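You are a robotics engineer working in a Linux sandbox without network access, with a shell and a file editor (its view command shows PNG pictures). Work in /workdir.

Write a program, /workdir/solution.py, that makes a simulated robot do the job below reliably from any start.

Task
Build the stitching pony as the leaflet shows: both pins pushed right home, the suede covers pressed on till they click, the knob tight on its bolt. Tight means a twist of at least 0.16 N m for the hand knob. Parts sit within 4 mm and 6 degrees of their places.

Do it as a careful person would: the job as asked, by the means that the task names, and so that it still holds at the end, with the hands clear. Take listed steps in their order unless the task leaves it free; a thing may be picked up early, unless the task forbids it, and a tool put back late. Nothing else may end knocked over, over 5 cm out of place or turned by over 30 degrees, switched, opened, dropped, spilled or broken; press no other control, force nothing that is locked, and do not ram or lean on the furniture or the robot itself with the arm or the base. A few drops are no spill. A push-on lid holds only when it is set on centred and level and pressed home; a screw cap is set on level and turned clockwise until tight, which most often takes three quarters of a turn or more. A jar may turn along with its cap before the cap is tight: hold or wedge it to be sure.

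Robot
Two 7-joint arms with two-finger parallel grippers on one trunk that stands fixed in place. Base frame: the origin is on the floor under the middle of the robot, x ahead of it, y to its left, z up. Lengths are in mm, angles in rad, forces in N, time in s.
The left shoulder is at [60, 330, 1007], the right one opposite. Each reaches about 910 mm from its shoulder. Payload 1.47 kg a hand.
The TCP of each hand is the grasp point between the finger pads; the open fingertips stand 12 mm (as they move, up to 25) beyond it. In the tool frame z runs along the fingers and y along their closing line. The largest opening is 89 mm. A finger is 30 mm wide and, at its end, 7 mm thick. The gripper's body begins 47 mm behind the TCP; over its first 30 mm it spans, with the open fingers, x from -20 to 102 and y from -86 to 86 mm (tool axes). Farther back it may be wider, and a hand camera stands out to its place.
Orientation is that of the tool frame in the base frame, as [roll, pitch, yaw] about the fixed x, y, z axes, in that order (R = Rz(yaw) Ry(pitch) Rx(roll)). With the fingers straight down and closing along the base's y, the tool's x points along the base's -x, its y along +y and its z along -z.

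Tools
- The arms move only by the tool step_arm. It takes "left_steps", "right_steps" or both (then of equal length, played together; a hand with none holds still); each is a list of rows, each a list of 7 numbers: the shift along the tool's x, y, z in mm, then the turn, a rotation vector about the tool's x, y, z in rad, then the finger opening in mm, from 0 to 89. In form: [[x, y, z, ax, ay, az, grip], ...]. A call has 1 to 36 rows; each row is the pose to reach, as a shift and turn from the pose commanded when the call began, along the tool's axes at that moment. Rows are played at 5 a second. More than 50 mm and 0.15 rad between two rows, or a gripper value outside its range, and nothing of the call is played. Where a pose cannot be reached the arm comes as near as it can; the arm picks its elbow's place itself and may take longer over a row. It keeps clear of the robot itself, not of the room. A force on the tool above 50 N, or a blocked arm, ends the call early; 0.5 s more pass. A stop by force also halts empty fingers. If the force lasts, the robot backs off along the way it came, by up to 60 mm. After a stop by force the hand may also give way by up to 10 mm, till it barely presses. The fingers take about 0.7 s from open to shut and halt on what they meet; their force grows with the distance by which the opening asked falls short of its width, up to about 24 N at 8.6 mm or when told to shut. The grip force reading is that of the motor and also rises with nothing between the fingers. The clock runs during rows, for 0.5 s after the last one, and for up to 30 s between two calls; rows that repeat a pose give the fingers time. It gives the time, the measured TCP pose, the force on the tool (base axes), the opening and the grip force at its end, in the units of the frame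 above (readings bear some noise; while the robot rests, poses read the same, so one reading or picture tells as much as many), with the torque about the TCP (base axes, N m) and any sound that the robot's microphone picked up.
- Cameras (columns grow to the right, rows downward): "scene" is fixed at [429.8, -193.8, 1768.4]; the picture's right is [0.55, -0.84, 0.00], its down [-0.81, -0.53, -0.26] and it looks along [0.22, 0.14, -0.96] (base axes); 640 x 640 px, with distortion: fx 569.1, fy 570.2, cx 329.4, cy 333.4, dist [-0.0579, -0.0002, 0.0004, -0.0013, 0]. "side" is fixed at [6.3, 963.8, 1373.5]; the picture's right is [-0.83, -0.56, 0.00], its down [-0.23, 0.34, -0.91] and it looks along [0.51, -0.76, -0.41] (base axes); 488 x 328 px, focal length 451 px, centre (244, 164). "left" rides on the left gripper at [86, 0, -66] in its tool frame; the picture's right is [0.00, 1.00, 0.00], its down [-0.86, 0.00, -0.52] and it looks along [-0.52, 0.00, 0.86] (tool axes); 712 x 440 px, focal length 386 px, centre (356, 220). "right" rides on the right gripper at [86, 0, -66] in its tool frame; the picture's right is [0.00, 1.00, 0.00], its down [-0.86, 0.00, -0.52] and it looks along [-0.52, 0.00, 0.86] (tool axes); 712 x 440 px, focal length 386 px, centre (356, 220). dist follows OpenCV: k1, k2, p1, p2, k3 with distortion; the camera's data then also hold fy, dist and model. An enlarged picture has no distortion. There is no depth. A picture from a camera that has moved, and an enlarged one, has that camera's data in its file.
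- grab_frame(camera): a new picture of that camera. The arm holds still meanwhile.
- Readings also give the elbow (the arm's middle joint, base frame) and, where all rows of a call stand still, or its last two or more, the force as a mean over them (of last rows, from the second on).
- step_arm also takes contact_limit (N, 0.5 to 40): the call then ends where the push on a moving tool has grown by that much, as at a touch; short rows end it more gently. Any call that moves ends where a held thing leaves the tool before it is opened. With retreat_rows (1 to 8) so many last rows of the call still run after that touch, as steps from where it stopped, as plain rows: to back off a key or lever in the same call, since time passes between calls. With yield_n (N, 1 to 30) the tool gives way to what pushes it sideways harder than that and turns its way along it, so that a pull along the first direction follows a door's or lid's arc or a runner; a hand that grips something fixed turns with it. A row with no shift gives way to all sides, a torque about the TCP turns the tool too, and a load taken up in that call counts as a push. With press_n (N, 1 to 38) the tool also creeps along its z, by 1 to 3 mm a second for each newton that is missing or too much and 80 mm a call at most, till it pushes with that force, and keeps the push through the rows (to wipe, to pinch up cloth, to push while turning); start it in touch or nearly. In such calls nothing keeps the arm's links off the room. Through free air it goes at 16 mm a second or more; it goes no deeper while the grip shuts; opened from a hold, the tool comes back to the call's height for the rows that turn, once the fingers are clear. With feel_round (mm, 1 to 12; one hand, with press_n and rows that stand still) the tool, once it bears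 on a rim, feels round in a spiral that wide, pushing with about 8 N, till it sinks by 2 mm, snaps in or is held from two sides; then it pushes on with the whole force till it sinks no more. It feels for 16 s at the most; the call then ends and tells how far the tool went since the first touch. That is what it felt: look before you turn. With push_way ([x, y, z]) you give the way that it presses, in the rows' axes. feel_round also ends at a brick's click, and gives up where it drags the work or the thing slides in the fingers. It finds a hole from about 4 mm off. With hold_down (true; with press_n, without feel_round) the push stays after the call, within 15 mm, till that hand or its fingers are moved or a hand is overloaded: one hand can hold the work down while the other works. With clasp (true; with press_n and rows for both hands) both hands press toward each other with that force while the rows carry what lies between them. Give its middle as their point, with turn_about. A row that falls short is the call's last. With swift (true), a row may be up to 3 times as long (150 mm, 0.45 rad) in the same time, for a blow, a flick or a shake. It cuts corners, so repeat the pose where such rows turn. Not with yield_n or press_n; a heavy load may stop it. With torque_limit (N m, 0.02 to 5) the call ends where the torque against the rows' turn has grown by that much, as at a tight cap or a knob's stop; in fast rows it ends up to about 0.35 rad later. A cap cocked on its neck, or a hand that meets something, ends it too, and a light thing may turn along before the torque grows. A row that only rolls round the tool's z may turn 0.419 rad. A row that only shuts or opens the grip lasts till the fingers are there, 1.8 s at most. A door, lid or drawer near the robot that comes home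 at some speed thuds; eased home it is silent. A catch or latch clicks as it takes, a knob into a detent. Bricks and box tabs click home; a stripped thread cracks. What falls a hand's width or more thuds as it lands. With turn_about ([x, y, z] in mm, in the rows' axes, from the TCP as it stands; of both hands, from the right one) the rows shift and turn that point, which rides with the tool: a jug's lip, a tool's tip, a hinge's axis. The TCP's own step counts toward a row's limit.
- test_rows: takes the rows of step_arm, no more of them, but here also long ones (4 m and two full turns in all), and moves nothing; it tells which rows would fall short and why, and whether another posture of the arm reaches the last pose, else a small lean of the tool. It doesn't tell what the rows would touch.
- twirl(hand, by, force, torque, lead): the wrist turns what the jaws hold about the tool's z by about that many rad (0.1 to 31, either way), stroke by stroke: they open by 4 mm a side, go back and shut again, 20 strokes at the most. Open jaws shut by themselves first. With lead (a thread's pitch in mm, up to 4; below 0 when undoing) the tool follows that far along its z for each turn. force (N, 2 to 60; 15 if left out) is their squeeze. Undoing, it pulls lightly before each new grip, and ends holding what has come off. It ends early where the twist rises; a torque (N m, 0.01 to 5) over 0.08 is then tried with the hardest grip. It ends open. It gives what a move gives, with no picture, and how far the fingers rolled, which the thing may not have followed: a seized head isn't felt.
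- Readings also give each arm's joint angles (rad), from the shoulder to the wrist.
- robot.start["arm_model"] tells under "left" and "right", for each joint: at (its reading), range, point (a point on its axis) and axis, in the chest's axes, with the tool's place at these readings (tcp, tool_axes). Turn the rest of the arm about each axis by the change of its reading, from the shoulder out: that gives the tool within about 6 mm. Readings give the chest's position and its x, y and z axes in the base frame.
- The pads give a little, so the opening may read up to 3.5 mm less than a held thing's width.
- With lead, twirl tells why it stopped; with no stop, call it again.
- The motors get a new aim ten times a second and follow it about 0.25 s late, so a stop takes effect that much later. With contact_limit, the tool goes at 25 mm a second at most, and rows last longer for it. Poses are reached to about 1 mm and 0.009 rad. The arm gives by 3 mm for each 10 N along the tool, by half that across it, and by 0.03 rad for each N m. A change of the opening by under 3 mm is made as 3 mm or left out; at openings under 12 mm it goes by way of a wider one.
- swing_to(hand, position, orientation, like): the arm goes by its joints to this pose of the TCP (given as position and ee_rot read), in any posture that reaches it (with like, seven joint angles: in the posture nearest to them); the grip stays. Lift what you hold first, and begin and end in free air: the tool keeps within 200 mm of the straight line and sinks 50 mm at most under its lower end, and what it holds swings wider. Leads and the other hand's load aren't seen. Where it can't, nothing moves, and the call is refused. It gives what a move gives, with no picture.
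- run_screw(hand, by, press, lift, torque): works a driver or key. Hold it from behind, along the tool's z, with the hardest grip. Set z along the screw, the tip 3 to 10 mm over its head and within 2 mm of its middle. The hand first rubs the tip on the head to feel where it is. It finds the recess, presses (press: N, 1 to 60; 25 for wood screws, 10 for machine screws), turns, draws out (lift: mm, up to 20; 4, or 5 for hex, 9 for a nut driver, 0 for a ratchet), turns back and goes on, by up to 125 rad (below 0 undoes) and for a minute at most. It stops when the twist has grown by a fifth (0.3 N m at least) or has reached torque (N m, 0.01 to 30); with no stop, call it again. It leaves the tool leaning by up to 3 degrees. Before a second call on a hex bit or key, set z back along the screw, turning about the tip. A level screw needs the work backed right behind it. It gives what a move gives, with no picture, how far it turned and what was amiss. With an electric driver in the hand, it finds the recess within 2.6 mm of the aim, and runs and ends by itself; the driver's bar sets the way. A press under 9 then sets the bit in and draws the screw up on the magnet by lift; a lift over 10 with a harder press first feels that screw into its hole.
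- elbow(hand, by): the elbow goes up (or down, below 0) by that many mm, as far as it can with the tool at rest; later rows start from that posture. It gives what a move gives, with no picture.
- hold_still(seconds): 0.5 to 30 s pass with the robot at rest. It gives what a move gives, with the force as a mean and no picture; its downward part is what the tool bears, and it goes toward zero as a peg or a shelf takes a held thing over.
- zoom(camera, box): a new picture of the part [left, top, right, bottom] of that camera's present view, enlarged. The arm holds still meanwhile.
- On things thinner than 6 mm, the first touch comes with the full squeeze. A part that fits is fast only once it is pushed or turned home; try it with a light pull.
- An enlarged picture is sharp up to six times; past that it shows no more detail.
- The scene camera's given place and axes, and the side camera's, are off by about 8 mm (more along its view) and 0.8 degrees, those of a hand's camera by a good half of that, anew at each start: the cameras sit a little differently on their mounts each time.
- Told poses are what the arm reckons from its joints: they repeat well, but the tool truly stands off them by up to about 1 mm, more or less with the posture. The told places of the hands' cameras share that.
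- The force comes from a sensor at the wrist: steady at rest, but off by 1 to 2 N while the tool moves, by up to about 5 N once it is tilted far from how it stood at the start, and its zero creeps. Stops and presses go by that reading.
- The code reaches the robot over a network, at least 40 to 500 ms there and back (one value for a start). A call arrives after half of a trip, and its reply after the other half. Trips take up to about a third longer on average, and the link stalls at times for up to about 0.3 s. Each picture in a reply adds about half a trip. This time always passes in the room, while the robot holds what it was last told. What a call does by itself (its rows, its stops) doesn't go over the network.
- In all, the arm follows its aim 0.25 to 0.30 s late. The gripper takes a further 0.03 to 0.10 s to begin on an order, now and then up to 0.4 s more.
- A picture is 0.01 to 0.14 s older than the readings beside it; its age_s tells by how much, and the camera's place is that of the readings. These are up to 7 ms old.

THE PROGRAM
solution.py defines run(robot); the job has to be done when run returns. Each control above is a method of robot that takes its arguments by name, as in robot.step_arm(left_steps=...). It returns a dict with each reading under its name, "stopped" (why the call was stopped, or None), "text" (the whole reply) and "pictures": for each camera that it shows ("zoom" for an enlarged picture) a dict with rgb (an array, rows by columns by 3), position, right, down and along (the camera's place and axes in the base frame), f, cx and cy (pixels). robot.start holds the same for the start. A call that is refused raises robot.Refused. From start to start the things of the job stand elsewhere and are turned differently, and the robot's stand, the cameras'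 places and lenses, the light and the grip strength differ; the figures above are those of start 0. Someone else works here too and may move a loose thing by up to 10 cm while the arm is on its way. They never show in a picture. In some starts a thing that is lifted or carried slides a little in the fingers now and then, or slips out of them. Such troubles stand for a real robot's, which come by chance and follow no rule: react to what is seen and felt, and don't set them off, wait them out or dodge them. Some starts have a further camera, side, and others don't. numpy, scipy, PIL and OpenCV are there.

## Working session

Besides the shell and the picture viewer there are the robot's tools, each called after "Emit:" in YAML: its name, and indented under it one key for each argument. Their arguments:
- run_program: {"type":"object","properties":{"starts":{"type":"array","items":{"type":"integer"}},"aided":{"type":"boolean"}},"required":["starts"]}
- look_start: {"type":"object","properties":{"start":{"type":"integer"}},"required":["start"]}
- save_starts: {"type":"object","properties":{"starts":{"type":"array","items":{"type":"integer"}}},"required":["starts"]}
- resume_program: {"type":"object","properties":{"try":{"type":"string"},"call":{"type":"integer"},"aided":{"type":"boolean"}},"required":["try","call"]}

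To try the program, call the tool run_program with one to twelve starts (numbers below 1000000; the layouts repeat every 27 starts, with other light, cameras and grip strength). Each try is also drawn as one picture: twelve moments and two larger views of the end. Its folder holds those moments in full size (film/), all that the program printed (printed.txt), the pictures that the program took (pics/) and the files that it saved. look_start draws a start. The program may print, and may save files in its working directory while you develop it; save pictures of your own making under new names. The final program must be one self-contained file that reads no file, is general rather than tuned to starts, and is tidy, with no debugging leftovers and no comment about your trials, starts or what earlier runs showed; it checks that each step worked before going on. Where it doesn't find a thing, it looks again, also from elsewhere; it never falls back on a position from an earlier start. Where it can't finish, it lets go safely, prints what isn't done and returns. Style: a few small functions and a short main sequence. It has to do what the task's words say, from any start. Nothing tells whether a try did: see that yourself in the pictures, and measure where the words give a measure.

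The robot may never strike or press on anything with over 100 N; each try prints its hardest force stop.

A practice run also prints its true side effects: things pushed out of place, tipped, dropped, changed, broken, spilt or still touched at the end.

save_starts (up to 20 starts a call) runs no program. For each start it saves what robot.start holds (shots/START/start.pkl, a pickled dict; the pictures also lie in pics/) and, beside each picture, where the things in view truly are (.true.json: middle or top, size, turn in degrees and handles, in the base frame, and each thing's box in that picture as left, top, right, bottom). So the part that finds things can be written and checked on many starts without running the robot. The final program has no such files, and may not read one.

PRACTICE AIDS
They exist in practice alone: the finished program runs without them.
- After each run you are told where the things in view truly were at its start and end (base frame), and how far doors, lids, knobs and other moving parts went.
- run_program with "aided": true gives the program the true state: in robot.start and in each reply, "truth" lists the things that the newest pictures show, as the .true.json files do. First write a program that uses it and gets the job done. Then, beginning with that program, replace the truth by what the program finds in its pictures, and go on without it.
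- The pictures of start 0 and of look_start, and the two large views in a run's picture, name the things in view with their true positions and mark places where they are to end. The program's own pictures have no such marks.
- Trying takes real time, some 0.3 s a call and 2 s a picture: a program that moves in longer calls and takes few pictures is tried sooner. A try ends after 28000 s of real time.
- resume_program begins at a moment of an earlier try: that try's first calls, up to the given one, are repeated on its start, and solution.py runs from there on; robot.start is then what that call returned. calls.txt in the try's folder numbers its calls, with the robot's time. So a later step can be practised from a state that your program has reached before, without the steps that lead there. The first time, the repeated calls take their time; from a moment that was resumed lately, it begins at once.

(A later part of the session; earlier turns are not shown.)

Emit:
run_program:
  starts: [17,6]
  aided: true

```text
start 17: the program ran to its end; ended at 633 s after 255 calls; force stops 0; side effects: none; picture: runs/029_start17/film.png
truly, at the start (base frame, mm): pony base middle [715.0, -50.0, 769.0], turned -90.0 degrees; spacer block middle [812.0, -106.0, 768.0], turned -56.0 degrees; pony jaw middle [750.0, 296.0, 844.0], turned -94.0 degrees; red headed pin middle [640.0, 290.0, 765.0], turned 174.0 degrees; pony jaw middle [695.0, 243.0, 844.0], turned 125.0 degrees; red headed pin middle [590.0, -383.0, 765.0], turned 178.0 degrees; carriage bolt middle [567.0, 256.0, 765.0], turned 54.0 degrees; wide washer middle [670.0, -265.0, 763.0], turned -180.0 degrees; reel post middle [670.0, -420.0, 784.0], turned 90.0 degrees; waxed thread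 reel middle [745.0, -428.0, 772.0], turned -49.0 degrees; round wax cake middle [762.0, -361.0, 762.0], turned 178.0 degrees; suede jaw cover middle [852.0, 129.0, 747.0], turned -179.0 degrees; suede jaw cover middle [654.0, 155.0, 761.0], turned -94.0 degrees; hand knob middle [667.0, -365.0, 762.0], turned 173.0 degrees; jaw board middle [661.0, 240.0, 758.0], turned -94.0 degrees
truly, at the end (base frame, mm): pony base middle [599.0, -43.0, 769.0], turned -90.0 degrees; spacer block middle [708.0, -162.0, 755.0], turned 15.0 degrees; pony jaw middle [750.0, 296.0, 844.0], turned -94.0 degrees; red headed pin middle [640.0, 290.0, 765.0], turned 174.0 degrees; pony jaw middle [695.0, 243.0, 844.0], turned 125.0 degrees; red headed pin middle [590.0, -383.0, 765.0], turned 178.0 degrees; carriage bolt middle [567.0, 256.0, 765.0], turned 54.0 degrees; wide washer middle [670.0, -265.0, 763.0], turned -180.0 degrees; reel post middle [670.0, -420.0, 784.0], turned 90.0 degrees; waxed thread reel middle [745.0, -428.0, 772.0], turned -49.0 degrees; round wax cake middle [762.0, -361.0, 762.0], turned 178.0 degrees; suede jaw cover middle [852.0, 129.0, 747.0], turned -179.0 degrees; suede jaw cover middle [654.0, 155.0, 761.0], turned -94.0 degrees; hand knob middle [667.0, -365.0, 762.0], turned 173.0 degrees
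Starting this step afresh: the spacer slipped out of the right hand
Starting this step afresh: the spacer isn't where it was
Starting this step afresh: the spacer isn't where it was
Starting this step afresh: the spacer isn't where it was
Starting this step afresh: the spacer isn't where it was
Starting this step afresh: the spacer isn't where it was
Starting this step afresh: the spacer isn't where it was
Starting this step afresh: the spacer isn't where it was
Starting this step afresh: the spacer isn't where it was
Starting this step afresh: the spacer isn't where it was
Starting this step afresh: the spacer isn't where it was
Starting this step afresh: the spacer isn't where it was
Starting this step afresh: the spacer isn't where it was
Stopped, as it failed too often. Not done: spacer, jaw, pin, cover, bolt, washer, knob, wax, post, reel
cpu 93 MB 225

start 6: the program ran to its end; ended at 1297 s after 605 calls; force stops 0; side effects: none; picture: runs/029_start6/film.png
truly, at the start (base frame, mm): pony base middle [678.0, -162.0, 769.0], turned -52.0 degrees; spacer block middle [798.0, -337.0, 768.0], turned 46.0 degrees; pony jaw middle [557.0, 240.0, 762.0], turned -90.0 degrees; red headed pin middle [598.0, 272.0, 752.0], turned 175.0 degrees; pony jaw middle [720.0, 113.0, 844.0], turned -90.0 degrees; red headed pin middle [540.0, -483.0, 765.0], turned 178.0 degrees; carriage bolt middle [540.0, 149.0, 765.0], turned 117.0 degrees; wide washer middle [620.0, -365.0, 763.0], turned -180.0 degrees; reel post middle [620.0, -520.0, 784.0], turned 90.0 degrees; waxed thread reel middle [720.0, -520.0, 772.0], turned 90.0 degrees; round wax cake middle [710.0, -401.0, 762.0], turned -142.0 degrees; suede jaw cover middle [716.0, 1.0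, 747.0], turned 83.0 degrees; suede jaw cover middle [569.0, 28.0, 756.0], turned -30.0 degrees; hand knob middle [587.0, -448.0, 762.0], turned 58.0 degrees; jaw board middle [635.0, 140.0, 758.0], turned -90.0 degrees
truly, at the end (base frame, mm): pony base middle [567.0, -160.0, 769.0], turned -91.0 degrees; spacer block middle [567.0, -160.0, 786.0], turned 89.0 degrees; pony jaw middle [567.0, -176.0, 861.0], turned 89.0 degrees; red headed pin middle [580.0, -142.0, 782.0], turned 179.0 degrees; pony jaw middle [568.0, -143.0, 861.0], turned -91.0 degrees; red headed pin middle [555.0, -177.0, 782.0], turned 0.0 degrees; carriage bolt middle [680.0, -45.0, 748.0], turned 101.0 degrees; wide washer middle [620.0, -365.0, 763.0], turned -180.0 degrees; reel post middle [620.0, -520.0, 784.0], turned 90.0 degrees; waxed thread reel middle [720.0, -520.0, 772.0], turned 90.0 degrees; round wax cake middle [710.0, -401.0, 762.0], turned -142.0 degrees; suede jaw cover middle [567.0, -168.0, 949.0], turned 89.0 degrees; suede jaw cover middle [568.0, -151.0, 949.0], turned 89.0 degrees; hand knob middle [587.0, -448.0, 762.0], turned 58.0 degrees
Starting this step afresh: the cover doesn't go in
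Starting this step afresh: the jaw isn't where it was
Starting this step afresh: no hand can get at the bolt
Starting this step afresh: no hand can get at the bolt
Starting this step afresh: no hand can get at the bolt
Starting this step afresh: no hand can get at the bolt
Starting this step afresh: no hand can get at the bolt
Starting this step afresh: the right hand got no good hold on the bolt
Stopped, as it failed too often. Not done: bolt, washer, knob, wax, post, reel
cpu 168 MB 227
```

```bash
cd /workdir; head -90 runs/029_start17/log.txt | cut -c1-220
```

```text
[3 12s c1] find board [662.7 247.9 744.4] up [0.0, -0.0, 1.0] 0.77 1 views
[3 12s c1] find board [ 687.  -328.9  744.5] up [0.0, 0.0, 1.0] 0.63 1 views
[3 12s c1] find base [715.8 -42.2 769. ] up [-0.0, -0.0, 1.0] 0.86 1 views true[ 0.8  7.8 -0. ]
[3 12s c1] find leaflet [1063.  -172.9  874. ] up [-0.0, 0.0, 1.0] 0.76 1 views
[31 54s c6] find base [716.2 -49.  767.5] up [-0.0, 0.0, 1.0] 0.80 16 views true[ 1.2  1.  -1.5]
[31 54s c7] find parts board [ 685.6 -339.6  752.2] up [0.0, 0.0, 1.0] 0.74 8 views true[ 0.6  0.4 -1.8]
[31 54s c7] find jaw board [663.  240.7 756.8] up [0.0, 0.0, 1.0] 0.65 8 views true[ 2.   0.7 -1.2]
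[31 54s c8] find leaflet [1059.2 -181.1  874.8] up [-0.0, 0.0, 1.0] 0.63 16 views
[31 54s c12] find jaw [694.6 242.2 846.3] up [-0.01, -0.01, 1.0] 0.66 15 views true[-0.4 -0.8  2.3]
[31 54s c16] find jaw [750.2 295.7 845.2] up [0.0, 0.03, 1.0] 0.68 15 views true[ 0.2 -0.3  1.2]
[31 54s c18] find spacer [ 813.1 -106.5  767.3] up [0.0, 0.01, 1.0] 0.77 15 views true[ 1.1 -0.5 -0.7]
[31 54s c21] find cover [853.4 129.3 748.5] up [1.0, 0.01, 0.01] 0.73 15 views true[1.4 0.3 1.5]
[31 54s c23] find cover [655.7 155.8 758.9] up [-0.05, 0.0, 1.0] 0.81 15 views true[ 1.7  0.8 -2.1]
[31 54s c26] find knob [ 666.9 -364.7  761.4] up [-0.05, -0.05, 1.0] 0.76 15 views true[-0.1  0.3 -0.6]
[31 54s c27] find wax [ 761.8 -360.6  762.8] up [0.01, 0.03, 1.0] 0.74 15 views true[-0.2  0.4  0.8]
[31 54s c30] find reel [ 744.2 -427.6  772.4] up [0.02, -0.01, 1.0] 0.68 15 views true[-0.8  0.4  0.4]
[31 54s c32] find post [ 669.2 -418.8  783.9] up [-0.01, -0.02, 1.0] 0.71 15 views true[-0.8  1.2 -0.1]
[31 54s c34] find washer [ 670.2 -264.1  761.3] up [0.94, -0.34, 0.02] 0.77 15 views true[ 0.2  0.9 -1.7]
[31 54s c37] find pin [ 589.5 -381.1  762.3] up [1.0, 0.03, 0.0] 0.71 15 views true[-0.5  1.9 -2.7]
[31 54s c40] find pin [641.4 290.2 764.5] up [1.0, 0.02, 0.01] 0.73 15 views true[ 1.4  0.2 -0.5]
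[31 54s c43] find bolt [568.2 256.  763.7] up [1.0, 0.04, -0.01] 0.72 15 views true[ 1.2  0.  -1.3]
[31 54s c44] checkpoint 31
[31 54s c44] LAY_BASE
[31 54s c44]  LOCATE base
[35 92s c44]   find base [713.  -47.6 769.7] up [-0.0, 0.0, 1.0] 0.70 2 views true[-2.   2.4  0.7]
[35 92s c47]  grip base right price 2.0 w 75.5 z [0.0, 0.26, -0.97] -> [-0.0, 0.26, -0.97] local [ 0.2  0.  46.7]
[38 99s c47]  recheck base d[ 0.7 -0.2 -0.4] r[-0.3  0.4  0.1] share 0.52/477 1 views true[-1.3  2.2  0.3]
[41 104s c47]   width 75.9 F [0.8 0.2 0.1]
[43 106s c47]  load base tool d [-8.4  0.1  0.3] r [-0.6  1.6 -0.2] share 0.92/313 true[-1.2 -5.7 -2.4]
[43 106s c47]  PUT base STAGE [598.6 -49.5 740. ] up[0. 0. 1.]
[45 108s c48]   load base tool d [ 0.  -0.  -0.1] r [-0. -0. -0.] share 0.89/313 true[-0.7 -6.3 -2.3]
[47 112s c48]     > stopped in row 6 (right hand): CONTACT
[47 112s c48]   push 5 short -1.6 side [-0.2  0.1  0. ] F [ 0.4 -0.1 -2.5] w 75.9 stopped
[48 112s c48]   load base tool d [0.1 0.  0.1] r [-0.3  1.1  0.1] share 0.91/311 true[-1.2 -5.6 -1.8]
[51 115s c48]   recheck base d[0.4 1.7 0.4] r[ 0.1  0.1 -0. ] share 0.94/505 1 views true[-0.7 -3.9 -1.4]
[51 115s c48]   rest base short -1.3 fast False
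[51 115s c48] LAY_BASE
[51 115s c48]  LOCATE base
[52 119s c48]   swing right ended 1.1 rad off [-1.   0.9  1.2  1.9  0.1  0.8 -1.7] [-0.2  0.4  0.2  1.9  1.   1.2 -2.2]
[54 123s c49]   swing right ended 0.9 rad off [-0.5 -0.1  1.1  2.4  0.   0.3 -1.2] [ 0.3 -0.   0.2  2.4 -0.1  0.3 -1.1]
[55 123s c49]   find base [599.  -43.7 769.2] up [-0.03, 0.0, 1.0] 0.83 2 views true[-0.  -0.7  0.2]
[55 123s c49] checkpoint 55
[55 123s c49] INSTALL spacer
[55 123s c49]  LOCATE spacer
[58 131s c50]   swing right ended 0.6 rad off [-0.2  0.9  0.5  1.7 -0.3 -0.   0.5] [-0.1  0.8  0.5  1.7  0.3 -0.  -0.1]
[59 131s c51]   find spacer [ 806.3 -106.5  772.5] up [-0.02, -0.05, -1.0] 0.58 2 views true[-5.7 -0.5  4.5]
[62 141s c51]   swing right ended 0.5 rad off [ 0.8  0.2 -0.5  2.3 -0.1 -0.3 -0.1] [ 0.6  0.2 -0.2  2.3  0.4 -0.3 -0.6]
[67 147s c53]   find spacer [ 811.  -106.7  769.4] up [-0.02, -0.01, 1.0] 0.85 4 views true[-1.  -0.7  1.4]
[68 152s c53]   swing right ended 0.6 rad off [ 0.9  1.  -0.6  1.4 -0.4  0.6  0.1] [ 0.5  0.9 -0.   1.3 -1.   0.8  0.4]
[70 157s c54]   swing right ended 0.9 rad off [-0.4  1.   0.8  1.8  0.2 -0.3 -0.8] [-0.3  1.   0.5  1.8 -0.6 -0.3  0.1]
[71 157s c54]   find spacer [ 806.9 -108.8  768.8] up [-0.01, -0.02, 1.0] 0.73 2 views true[-5.1 -2.8  0.8]
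[71 157s c56]  grip spacer right price 3.2 w 30 z [0.43, 0.29, -0.86] -> [0.5, 0.03, -0.86] local [ 0.   1.7 62.9]
[74 163s c56]  recheck spacer d[0.6 0.3 0. ] r[-0.2  0.3  0.1] share 0.68/59 1 views true[-4.6 -2.5  0.8]
[77 168s c56]   width 30.1 F [-0.1 -0.1  0.3]
[79 170s c56]  load spacer tool d [-2.7 -0.   3.6] r [-0.1 -0.6  0.3] share 0.92/64 true[-5.3 -1.9 -3.7]
[79 170s c56]  PUT spacer
[80 173s c56]     > heard: thud | stopped in row 8 (right hand): the held thing left the tool
[80 173s c56] PRINT Starting this step afresh: the spacer slipped out of the right hand
[80 173s c56] CLEAR_HANDS
[82 180s c56] LOCATE base
[83 183s c56]  swing right ended 0.7 rad off [ 0.8 -0.  -0.4  2.4  0.9  0.4 -0.4] [ 0.1 -0.   0.2  2.4  1.   0.4 -0.4]
[85 188s c57]  swing right ended 0.6 rad off [ 0.8 -0.  -0.3  2.4 -0.2  0.3 -1. ] [ 0.2 -0.   0.3  2.4 -0.1  0.3 -1.1]
[86 188s c57]  find base [596.7 -42.4 770.8] up [-0.03, 0.0, 1.0] 0.66 2 views true[-2.3  0.6  1.8]
[86 188s c57] INSTALL spacer
[86 188s c57]  LOCATE spacer
[94 203s c59]   find spacer [ 674.9 -166.4  754.1] up [1.0, 0.01, 0.01] 0.74 4 views true[-0.1  1.6 -0.9]
[95 208s c60]   swing right ended 1.4 rad off [ 1.5  0.9 -1.   2.   2.5 -0.1 -0.3] [ 0.6  0.6  0.   2.2  1.2 -0.7  0.7]
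[98 213s c60]   find spacer [ 670.3 -164.3  757.6] up [1.0, 0.01, 0.01] 0.74 2 views true[-4.7  3.7  2.6]
[98 213s c62]  grip spacer right price 2.5 w 56 z [-0.01, -0.01, -1.0] -> [0.0, -0.0, -1.0] local [12.4  0.  28. ]
[101 218s c62]  recheck spacer d[-0.5 -1.  -0.1] r[ 0.1 -0.8 -0.1] share 0.76/135 1 views true[-5.3  2.7  2.5]
[104 224s c62]   width 56.0 F [ 0.1 -0.2  0.3]
[106 226s c62]  load spacer tool d [-1.2  0.1  2.1] r [-0.   1.4  0.4] share 0.93/111 true[-6.8  3.1  0.8]
[106 226s c62]  PUT spacer STAGE [ 732.7 -148.2  755. ] up[1. 0. 0.]
[108 229s c62]   load spacer tool d [-0.   0.   0.1] r [-0.   0.1  0. ] share 0.93/111 true[-2.4  7.6  1. ]
[110 232s c62]     > stopped in row 6 (right hand): CONTACT
[110 232s c62]   push 5 short 0.7 side [ 0.6 -0.   0. ] F [-0.4 -0.2  0.7] w 56.0 stopped
[111 232s c62]   load spacer tool d [-0.1  0.   0. ] r [-0.  -0.1  0. ] share 0.92/111 true[-1.8  7.5 -0.1]
[114 236s c62]   recheck spacer d[ 0.1 -1.  -0.5] r[-0.5 -0.1  0.2] share 0.93/135 1 views true[-1.7  6.5  0.4]
[114 236s c62]   rest spacer short 0.4 fast False
[114 236s c62] INSTALL spacer
[114 236s c62]  LOCATE spacer
[115 238s c63]   swing right ended 0.6 rad off [ 1.   1.  -1.   1.4  0.8  0.9  2.2] [ 0.7  0.8 -0.5  1.5  0.2  0.7  2.5]
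[118 242s c64]   find spacer [ 706.6 -156.9  759.5] up [0.99, -0.01, -0.1] 0.61 2 views true[-1.4  5.1  4.5]
[118 242s c64]  grip spacer right price 6.9 w 50 z [0.35, 0.07, -0.93] -> [0.01, 0.97, -0.23] local [14.9 -0.  62.4]
[121 248s c64]  recheck spacer d[0. 0. 0.] r[0. 0. 0.] share 0.16/135 1 views true[-1.4  5.1  4.5]
[121 248s c64]   width 63.3 F [-0.1 -0.2  0.1]
[121 248s c64] PRINT Starting this step afresh: the spacer isn't where it was
[121 248s c64] CLEAR_HANDS
[123 257s c64]  swing right ended 0.8 rad off [ 0.7 -1.1 -0.6  2.3 -0.5  1.8  0.2] [-0.2 -0.8 -0.2  2.4 -0.1  1.6 -0.3]
[123 257s c64] LOCATE base
```

```bash
cd /workdir; wc -l src/* dev/*; ls runs | tail
```

```text
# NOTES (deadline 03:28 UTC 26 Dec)
Leaflet order: 1 base; 2 spacer into socket middle (holes low, along base axis); 3 two jaws (bent inward); 4 two pins from opposite ends;
5 two covers; 6 bolt from the post-hole end ("left"); 7 washer; 8 knob (hub first); 9 wax into recess + post into small hole; 10 reel on post.
Layouts (27): base any yaw; jaws standing/leaning/lying on things; covers lying; spacer sometimes lying; pins sometimes off cradle.
shots/0..19,27,28 saved (layouts 20..26 kept unseen so far). Table z=740, boards' top 749.
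Table axis-aligned, 1350x800; right wall y = (mid between boards) - 675 +-15 (worst -620); leaflet = A-frame 420 wide, foot x 750-920, yaw +-15.
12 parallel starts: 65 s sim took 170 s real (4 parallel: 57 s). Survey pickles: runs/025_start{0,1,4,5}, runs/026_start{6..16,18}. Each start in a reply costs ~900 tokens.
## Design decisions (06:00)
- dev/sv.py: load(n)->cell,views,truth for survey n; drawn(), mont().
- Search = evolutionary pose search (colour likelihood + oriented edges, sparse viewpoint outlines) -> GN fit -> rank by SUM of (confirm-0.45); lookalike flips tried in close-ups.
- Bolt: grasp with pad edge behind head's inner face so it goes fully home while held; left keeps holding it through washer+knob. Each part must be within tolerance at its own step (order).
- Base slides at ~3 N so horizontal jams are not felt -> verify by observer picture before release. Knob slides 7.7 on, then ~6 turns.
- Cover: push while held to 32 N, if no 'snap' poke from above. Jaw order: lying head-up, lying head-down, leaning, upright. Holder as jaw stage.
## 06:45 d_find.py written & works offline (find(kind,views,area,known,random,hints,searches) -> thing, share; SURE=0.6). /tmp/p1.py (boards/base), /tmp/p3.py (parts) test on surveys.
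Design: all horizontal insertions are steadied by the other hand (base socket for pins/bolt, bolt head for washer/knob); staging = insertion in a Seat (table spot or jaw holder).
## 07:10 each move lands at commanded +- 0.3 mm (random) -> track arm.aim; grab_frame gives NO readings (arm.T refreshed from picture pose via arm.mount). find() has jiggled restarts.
    238 src/a_geometry.py
    112 src/b_parts.py
    156 src/c_vision.py
    222 src/d_find.py
     84 src/e_kinematics.py
    255 src/f_arms.py
    120 src/g_grasps.py
    123 src/h_look.py
    197 src/i_seats.py
     86 src/j_hands.py
    156 src/k_fitting.py
    112 src/z_main.py
      0 dev/__pycache__
      7 dev/build.py
      0 dev/ck
     91 dev/core0.py
    109 dev/debug.py
     88 dev/exp.py
     42 dev/fake.py
    114 dev/fit0.py
      5 dev/lab.py
     10 dev/mont.py
     27 dev/p1.py
     17 dev/p3.py
     32 dev/q1.py
     21 dev/s1.py
     10 dev/show.py
     25 dev/sv.py
     14 dev/truth.py
   2473 total
026_start16
026_start18
026_start6
026_start7
026_start8
026_start9
027_start17
028_start17
029_start17
029_start6wc: dev/__pycache__: Is a directory
wc: dev/ck: Is a directory
```

```bash
cd /workdir; cat src/a_*.py src/b_*.py
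```

```text
import collections
import contextlib
import functools
import itertools

import cv2
import numpy as np
from scipy.linalg import block_diag
from scipy.sparse.csgraph import dijkstra
from scipy.spatial import ConvexHull
from scipy.spatial.distance import cdist
from scipy.spatial.transform import Rotation

# ---------------------------------------------------------------- geometry

X, Y, Z = np.eye(3)
rad = np.radians
norm = np.linalg.norm


def unit(v):
    v = np.asarray(v, float)
    return v / np.maximum(norm(v, axis=-1, keepdims=True), 1e-12)


def pose(R=np.eye(3), p=(0, 0, 0)):
    T = np.eye(4)
    T[:3, :3], T[:3, 3] = R, p
    return T


def shift(*p):
    return pose(p=np.ravel(p))


def turn(vector, about=(0, 0, 0)):
    R = Rotation.from_rotvec(vector).as_matrix()
    return pose(R, about - R @ about)


def inv(T):
    return pose(T[:3, :3].T, -T[:3, :3].T @ T[:3, 3])


def apply(T, points):
    return np.asarray(points) @ T[:3, :3].T + T[:3, 3]


def rotvec(T):
    return Rotation.from_matrix(T[:3, :3]).as_rotvec()


def frame(z, x, p=(0, 0, 0)):
    """The pose at p with this z axis and its x axis as near to x as can be."""
    z = unit(z)
    y = unit(np.cross(z, np.asarray(x) + [1e-7, 2e-7, 3e-7]))
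    return pose(np.c_[np.cross(y, z), y, z], p)


def blend(A, B, share):
    D = inv(A) @ B
    return A @ pose(turn(rotvec(D) * share)[:3, :3], D[:3, 3] * share)


def box(xs, ys, zs):
    return np.array(list(itertools.product(xs, ys, zs)), float)


def ring(radius, z, sides=24):
    a = np.arange(sides) * 2 * np.pi / sides
    return np.c_[radius * np.cos(a), radius * np.sin(a), np.full(sides, z)]


def lathe(*profile):
    return np.vstack([ring(radius, z) for radius, z in profile])


def prism(profile, half):
    return np.array([(x, y, z) for x, z in profile for y in (-half, half)], float)


def mark(loop, normal, at):
    """The outline of a hole in the face with this normal."""
    return apply(frame(normal, Y, at), loop), np.asarray(normal, float)


def oblong(a, b):
    return np.array([(-a, -b, 0), (a, -b, 0), (a, b, 0), (-a, b, 0)], float)


class Shape:
    """A union of convex solids, with marks (outlines of holes) on their faces."""

    def __init__(self, solids, marks=(), step=3.0):
        self.hulls = [ConvexHull(s) for s in solids]
        self.planes = [np.unique(h.equations.round(5), axis=0) for h in self.hulls]
        self.corners = np.vstack(solids)
        self.low, self.high = self.corners.min(0), self.corners.max(0)
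        self.middle, self.radius = (self.low + self.high) / 2, norm(self.high - self.low) / 2
        self.marks, self.step = marks, step

    def edges(self):
        """Rows of point, tangent, the normals on both sides, and whether the edge is sharp."""
        lines = [line for hull in self.hulls for line in self._hull_lines(hull)]
        edges = self._real(self._sample(lines, self.step))
        lines = [(a, b, n, n, 1) for loop, n in self.marks for a, b in zip(loop, np.roll(loop, 1, 0))]
        return np.vstack([edges, self._sample(lines, self.step)]) if lines else edges

    def skin(self):
        """Points spread over the surface."""
        step = max(self.step, 4.0)
        skin = np.vstack([h.points[h.vertices] for h in self.hulls] + [self._skin(h, step) for h in self.hulls])
        skin = skin[self.distance(skin) > -0.3]
        return skin[np.sort(np.unique((skin / step).round(), axis=0, return_index=True)[1])]

    @functools.cache
    def spread(self, step):
        """Points on the surface, about this far apart."""
        return self.skin[np.unique((self.skin / step).round(), axis=0, return_index=True)[1]]

    @staticmethod
    def _hull_lines(hull):
        for i, others in enumerate(hull.neighbors):
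            for k, j in enumerate(others):
                n, m = hull.equations[i, :3], hull.equations[j, :3]
                if j > i and n @ m < 0.9999:
                    yield (*hull.points[np.delete(hull.simplices[i], k)], n, m, n @ m < 0.9)

    @staticmethod
    def _sample(lines, step):
        rows = []
        for a, b, n, m, sharp in lines:
            count = max(1, round(norm(b - a) / step))
            rows += [np.r_[a + (b - a) * (k + 0.5) / count, unit(b - a), n, m, sharp] for k in range(count)]
        return np.array(rows)

    def _real(self, edges):
        """Leave out the seams where two solids meet flush."""
        p, n, m = edges[:, :3], edges[:, 6:9], edges[:, 9:12]
        cos = (n * m).sum(1, keepdims=True)
        shut_n = self.distance(p + 0.1 * n - 0.3 * unit(m - cos * n)) < 0
        shut_m = self.distance(p + 0.1 * m - 0.3 * unit(n - cos * m)) < 0
        hollow = self.distance(p + 0.3 * unit(n + m)) < 0
        return edges[~(shut_n | shut_m) | (hollow & (shut_n != shut_m))]

    @staticmethod
    def _skin(hull, step):
        points = []
        for a, b, c in hull.points[hull.simplices]:
            n = int(max(norm(b - a), norm(c - a), norm(c - b)) / step) + 1
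            u, v = np.triu_indices(n + 1)
            points.append(a + np.outer(u / n, b - a) + np.outer(1 - v / n, c - a))
        return np.vstack(points)

    def distance(self, points):
        """A lower bound on the distance from the shape, below zero inside it."""
        return np.min([(planes[:, :3] @ points.T + planes[:, 3:]).max(0) for planes in self.planes], axis=0)

    def hides(self, points, eye, margin=-0.25):
        """Whether the shape, grown by the margin, lies between each point and the eye."""
        hidden = np.zeros(len(points), bool)
        for planes in self.planes:
            a = planes[:, :3] @ points.T + planes[:, 3:] - margin
            b = (planes[:, :3] @ eye + planes[:, 3] - margin)[:, None]
            t = a / np.where(np.abs(a - b) < 1e-9, 1e-9, a - b)
            enter = np.where((a > 0) & (b <= 0), t, 0).max(0)
            leave = np.where((a <= 0) & (b > 0), t, 1).min(0)
            hidden |= (enter < leave) & ~((a > 0) & (b > 0)).any(0)
        return hidden

    def outline(self, eye):
        """The edge samples that show from the eye."""
        e = self.edges
        sight = unit(eye - e[:, :3])
        a, b = (sight * e[:, 6:9]).sum(1), (sight * e[:, 9:12]).sum(1)
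        e = e[((a > 0) != (b > 0)) | ((e[:, 12] > 0) & (np.minimum(a, b) > 0.12))]
        return e[~self.hides(e[:, :3], eye)]


class Balls:
    """A union of spheres, to stand for an arm."""

    def __init__(self, centres, radii):
        self.centres, self.radii = centres, radii
        self.low, self.high = (centres - radii[:, None]).min(0), (centres + radii[:, None]).max(0)
        self.middle, self.radius = (self.low + self.high) / 2, norm(self.high - self.low) / 2

    def distance(self, points):
        return (cdist(self.centres, points) - self.radii[:, None]).min(0)

    def hides(self, points, eye, margin=0.0):
        sight, offset = points - eye, self.centres - eye
        along = offset @ unit(sight).T
        aside = (offset**2).sum(1)[:, None] - along**2
        return ((aside < (self.radii[:, None] + margin) ** 2) & (along > 0) & (along < norm(sight, axis=1))).any(0)


class Thing:
    """A shape at a pose. A built part has its place on the base, a missing one isn't sure, one that has clicked or is threaded on is fast."""

    def __init__(self, kind, T, shape=None):
        self.kind, self.T, self.shape = kind, T, shape or SHAPES[kind]
        self.place, self.sure, self.fast = None, True, False

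    @property
    def middle(self):
        return apply(self.T, self.shape.middle)

    def at(self, T):
        return Thing(self.kind, T, self.shape)

    def hides(self, points, eye, margin):
        back = inv(self.T)
        return self.shape.hides(apply(back, points), apply(back, eye), margin)


def gap(points, things, cap=30.0, table=True):
    """How far the points are from the things and the table, up to the cap."""
    flat = points.reshape(-1, 3)
    gaps = np.minimum(flat[:, 2] - TABLE if table else np.full(len(flat), cap), cap)
    low, high = flat.min(0), flat.max(0)
    for thing in things:
        shape, middle = thing.shape, thing.middle
        if norm(np.clip(middle, low, high) - middle) < shape.radius + cap:
            local = (flat - thing.T[:3, 3]) @ thing.T[:3, :3]
            inside = np.abs(local - shape.middle) < (shape.high - shape.low) / 2 + cap
            near = np.flatnonzero(inside[:, 0] & inside[:, 1] & inside[:, 2])
            if len(near):
                gaps[near] = np.minimum(gaps[near], shape.distance(local[near]))
    return gaps.reshape(points.shape[:-1])


def carry(poses, points):
    """The points at each of the poses."""
    poses = np.asarray(poses)
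    return points @ np.swapaxes(poses[..., :3, :3], -1, -2) + poses[..., None, :3, 3]


# ---------------------------------------------------------------- the parts and the gripper (mm)

TABLE = 740.0
SIDES = (1, -1)
HALF_TURN = turn(np.pi * Z)


def block(x, y, dx, dy, top, foot=9):
    return box((x - dx / 2, x + dx / 2), (y - dy / 2, y + dy / 2), (foot, top))


def walls(x, y, outer, inner, top, foot=9):
    (a, b), (c, d) = outer, inner
    return [block(x, y + s * (b + d) / 4, a, (b - d) / 2, top, foot) for s in SIDES] + [
        block(x + s * (a + c) / 4, y, (a - c) / 2, d, top, foot) for s in SIDES]


def cradle(x, y, slot, floor):
    return [block(x, y, 8, slot + 8, floor)] + [block(x, y + s * (slot / 2 + 2), 8, 4, floor + 6, floor) for s in SIDES]


def bores(radius, x, y, z):
    return [mark(ring(radius, 0, 12), s * X, (s * x, k * y, z)) for s in SIDES for k in SIDES]


SHAPES = {
    "base": Shape(
        [block(0, 0, 260, 90, 18, 0), *walls(0, 0, (87.1, 75.5), (63.3, 50.7), 57.9, 18)]
        + [block(s * 23.55, 0, 16.2, 50.7, 25.8, 18) for s in SIDES],
        [mark(ring(5.1, 0, 12), Z, (-100, 0, 18)), mark(ring(19, 0), Z, (100, 0, 18))]
        + [mark(ring(5, 0, 12), s * k * X, (s * x, -12 * s, 43)) for s in SIDES for k, x in ((1, 43.55), (-1, 31.65))]),
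    "spacer": Shape([np.r_[block(0, 0, 30, 50, 56, 4), block(0, 0, 28, 48, 0, 0)]], bores(4.8, 15, 12, 25)),
    "jaw": Shape(
        [np.r_[block(0, 0, 16, 50, 130, 4), block(0, 0, 13.4, 47.4, 0, 0)],
         prism([(-8, 130), (8, 130), (22, 164), (22, 170), (6, 170), (-8, 146)], 25),
         np.r_[block(14, 0, 8, 48, 188.5, 170), block(14, 0, 5, 46, 190, 190)]],
        bores(4.8, 8, 12, 17) + [mark(oblong(5.3, 5.3), s * X, (s * 8, 0, 100)) for s in SIDES]),
    "pin": Shape([lathe((8, -20), (9, -19), (9, 0)), lathe((4, 0), (4, 66.5), (1.8, 74))], step=2),
    "cover": Shape([block(0, 0, 14.5, 54.5, 24.4, 0)], [mark(oblong(24.4, 4.5), -Z, (0, 0, 0))], step=2),
    "bolt": Shape([lathe((10, -10), (11, -9), (11, 0)), block(0, 0, 10.1, 10.1, 12, 0),
                   lathe((4, 12), (4, 84.5), (3, 85.5))], step=2),
    "washer": Shape([lathe((13.7, -2.8), (13.7, 2.8))], [mark(ring(4.6, 0), s * Z, s * 2.8 * Z) for s in SIDES], step=2),
    "knob": Shape(
        [lathe((9.5, 0), (9.5, 10)), lathe((15.7, 10), (15.7, 27))]
        + [np.r_[ring(4, 10.1, 16), ring(4, 26.9, 16)] + p for p in ring(14, 0, 6)],
        [mark(ring(4.2, 0), Z, 27 * Z), mark(ring(4.2, 0), -Z, 0 * Z)], step=2),
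    "post": Shape([lathe((4.2, 0), (5, 0.8), (5, 69.2), (4.2, 70))], step=2),
    "wax": Shape([lathe((17.5, 0), (17.9, 1), (17.9, 24), (16, 26))], step=2),
    "reel": Shape([lathe((16.8, 0), (18.5, 2.7), (18.5, 43.3), (16.8, 46))],
                  [mark(ring(r, 0), s * Z, (23 + 23 * s) * Z) for r in (5.4, 9.2) for s in SIDES], step=2),
    "jaw board": Shape(
        [block(0, 0, 240, 260, 9, 0), *walls(-70, 85, (34, 68), (18, 52), 37), *walls(20, 85, (34, 68), (18, 52), 37),
         block(85, 85, 7, 40, 19), block(85, 0, 7, 40, 19), *cradle(-70, -25, 9, 20), *cradle(-20, -25, 9, 20),
         *cradle(-40, -95, 12, 19), *cradle(15, -95, 9, 20)], step=5),
    "parts board": Shape(
        [block(0, 0, 240, 260, 9, 0), *walls(-75, -15, (15, 37), (7, 29), 16), block(0, -15, 7, 7, 15),
         block(80, -15, 28, 28, 29), block(80, 85, 8, 8, 15), *cradle(13, -95, 9, 20), *cradle(63, -95, 9, 20)], step=5),
    "board": Shape([block(0, 0, 240, 260, 9, 0)], step=5),
    "leaflet": Shape([prism([(-141, 0), (141, 0), (0, 268)], 210)], step=12),
    "wall": Shape([box((-500, 1500), (-300, 0), (0, 2000))], step=500),
}


def fingertip(width):
    """How far the fingertips stand beyond the TCP: they swing forward as they shut."""
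    return np.sqrt(55**2 - (width / 2 - 9) ** 2) - 30.2


def pads(width):
    """The finger plates and their pads, as the hand's own camera sees them."""
    tip, arc = fingertip(width), np.linspace(0, np.pi / 2, 5)
    solids = []
    for half, end, ys in ((16, tip, (2, 6)), (15, tip - 1, (0, 2))):
        rim = [(s * (half - 5 + 5 * np.cos(a)), end - 5 + 5 * np.sin(a)) for s in SIDES for a in arc]
        rim += [(s * half, tip - 41) for s in SIDES]
        solids += [np.array([(x, s * (width / 2 + y), z) for x, z in rim for y in ys]) for s in SIDES]
    return solids


@functools.cache
def fingers(width):
    tip, y = fingertip(width), width / 2
    solids = pads(width)
    for s in SIDES:
        solids += [box((-8.5, 8.5), (s * (y + 6), s * (y + 11)), (tip - 41, tip - 6)),
                   box((-14, 14), (s * (y + 3), s * (y + 20)), (tip - 56, tip - 37))]
    return Shape(solids)


@functools.cache
def palm(width):
    tip, y = fingertip(width), width / 2
    links = [np.r_[box((-14, 14), (s * (y + 3), s * (y + 34)), (tip - 68, tip - 52)),
                   box((-9, 9), (s * 15, s * (y + 41)), (-97, -78))] for s in SIDES]
    body = np.r_[box((-20, 30), (-40, 40), (-47,)), box((-26, 32), (-52, 52), (-80,)), ring(41, -150, 12)]
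    camera = prism([(73, -72), (96, -59), (109, -84), (85, -100)], 15)
    strut = prism([(33, -115), (33, -128), (86, -94), (80, -85)], 6)
    wrist = np.r_[ring(41, -150, 12), ring(41, -200, 12)]
    return Shape([*links, body, camera, strut, wrist, box((-57, -28), (-18, 18), (-122, -78))], step=10)


@functools.cache
def hand_points(width, step):
    return np.r_[fingers(width).spread(step), palm(width).spread(1.6 * step + 4)]


@functools.cache
def fingertips(width):
    points = fingers(width).spread(5)
    return points[points[:, 2] > fingertip(width) - 4]
```

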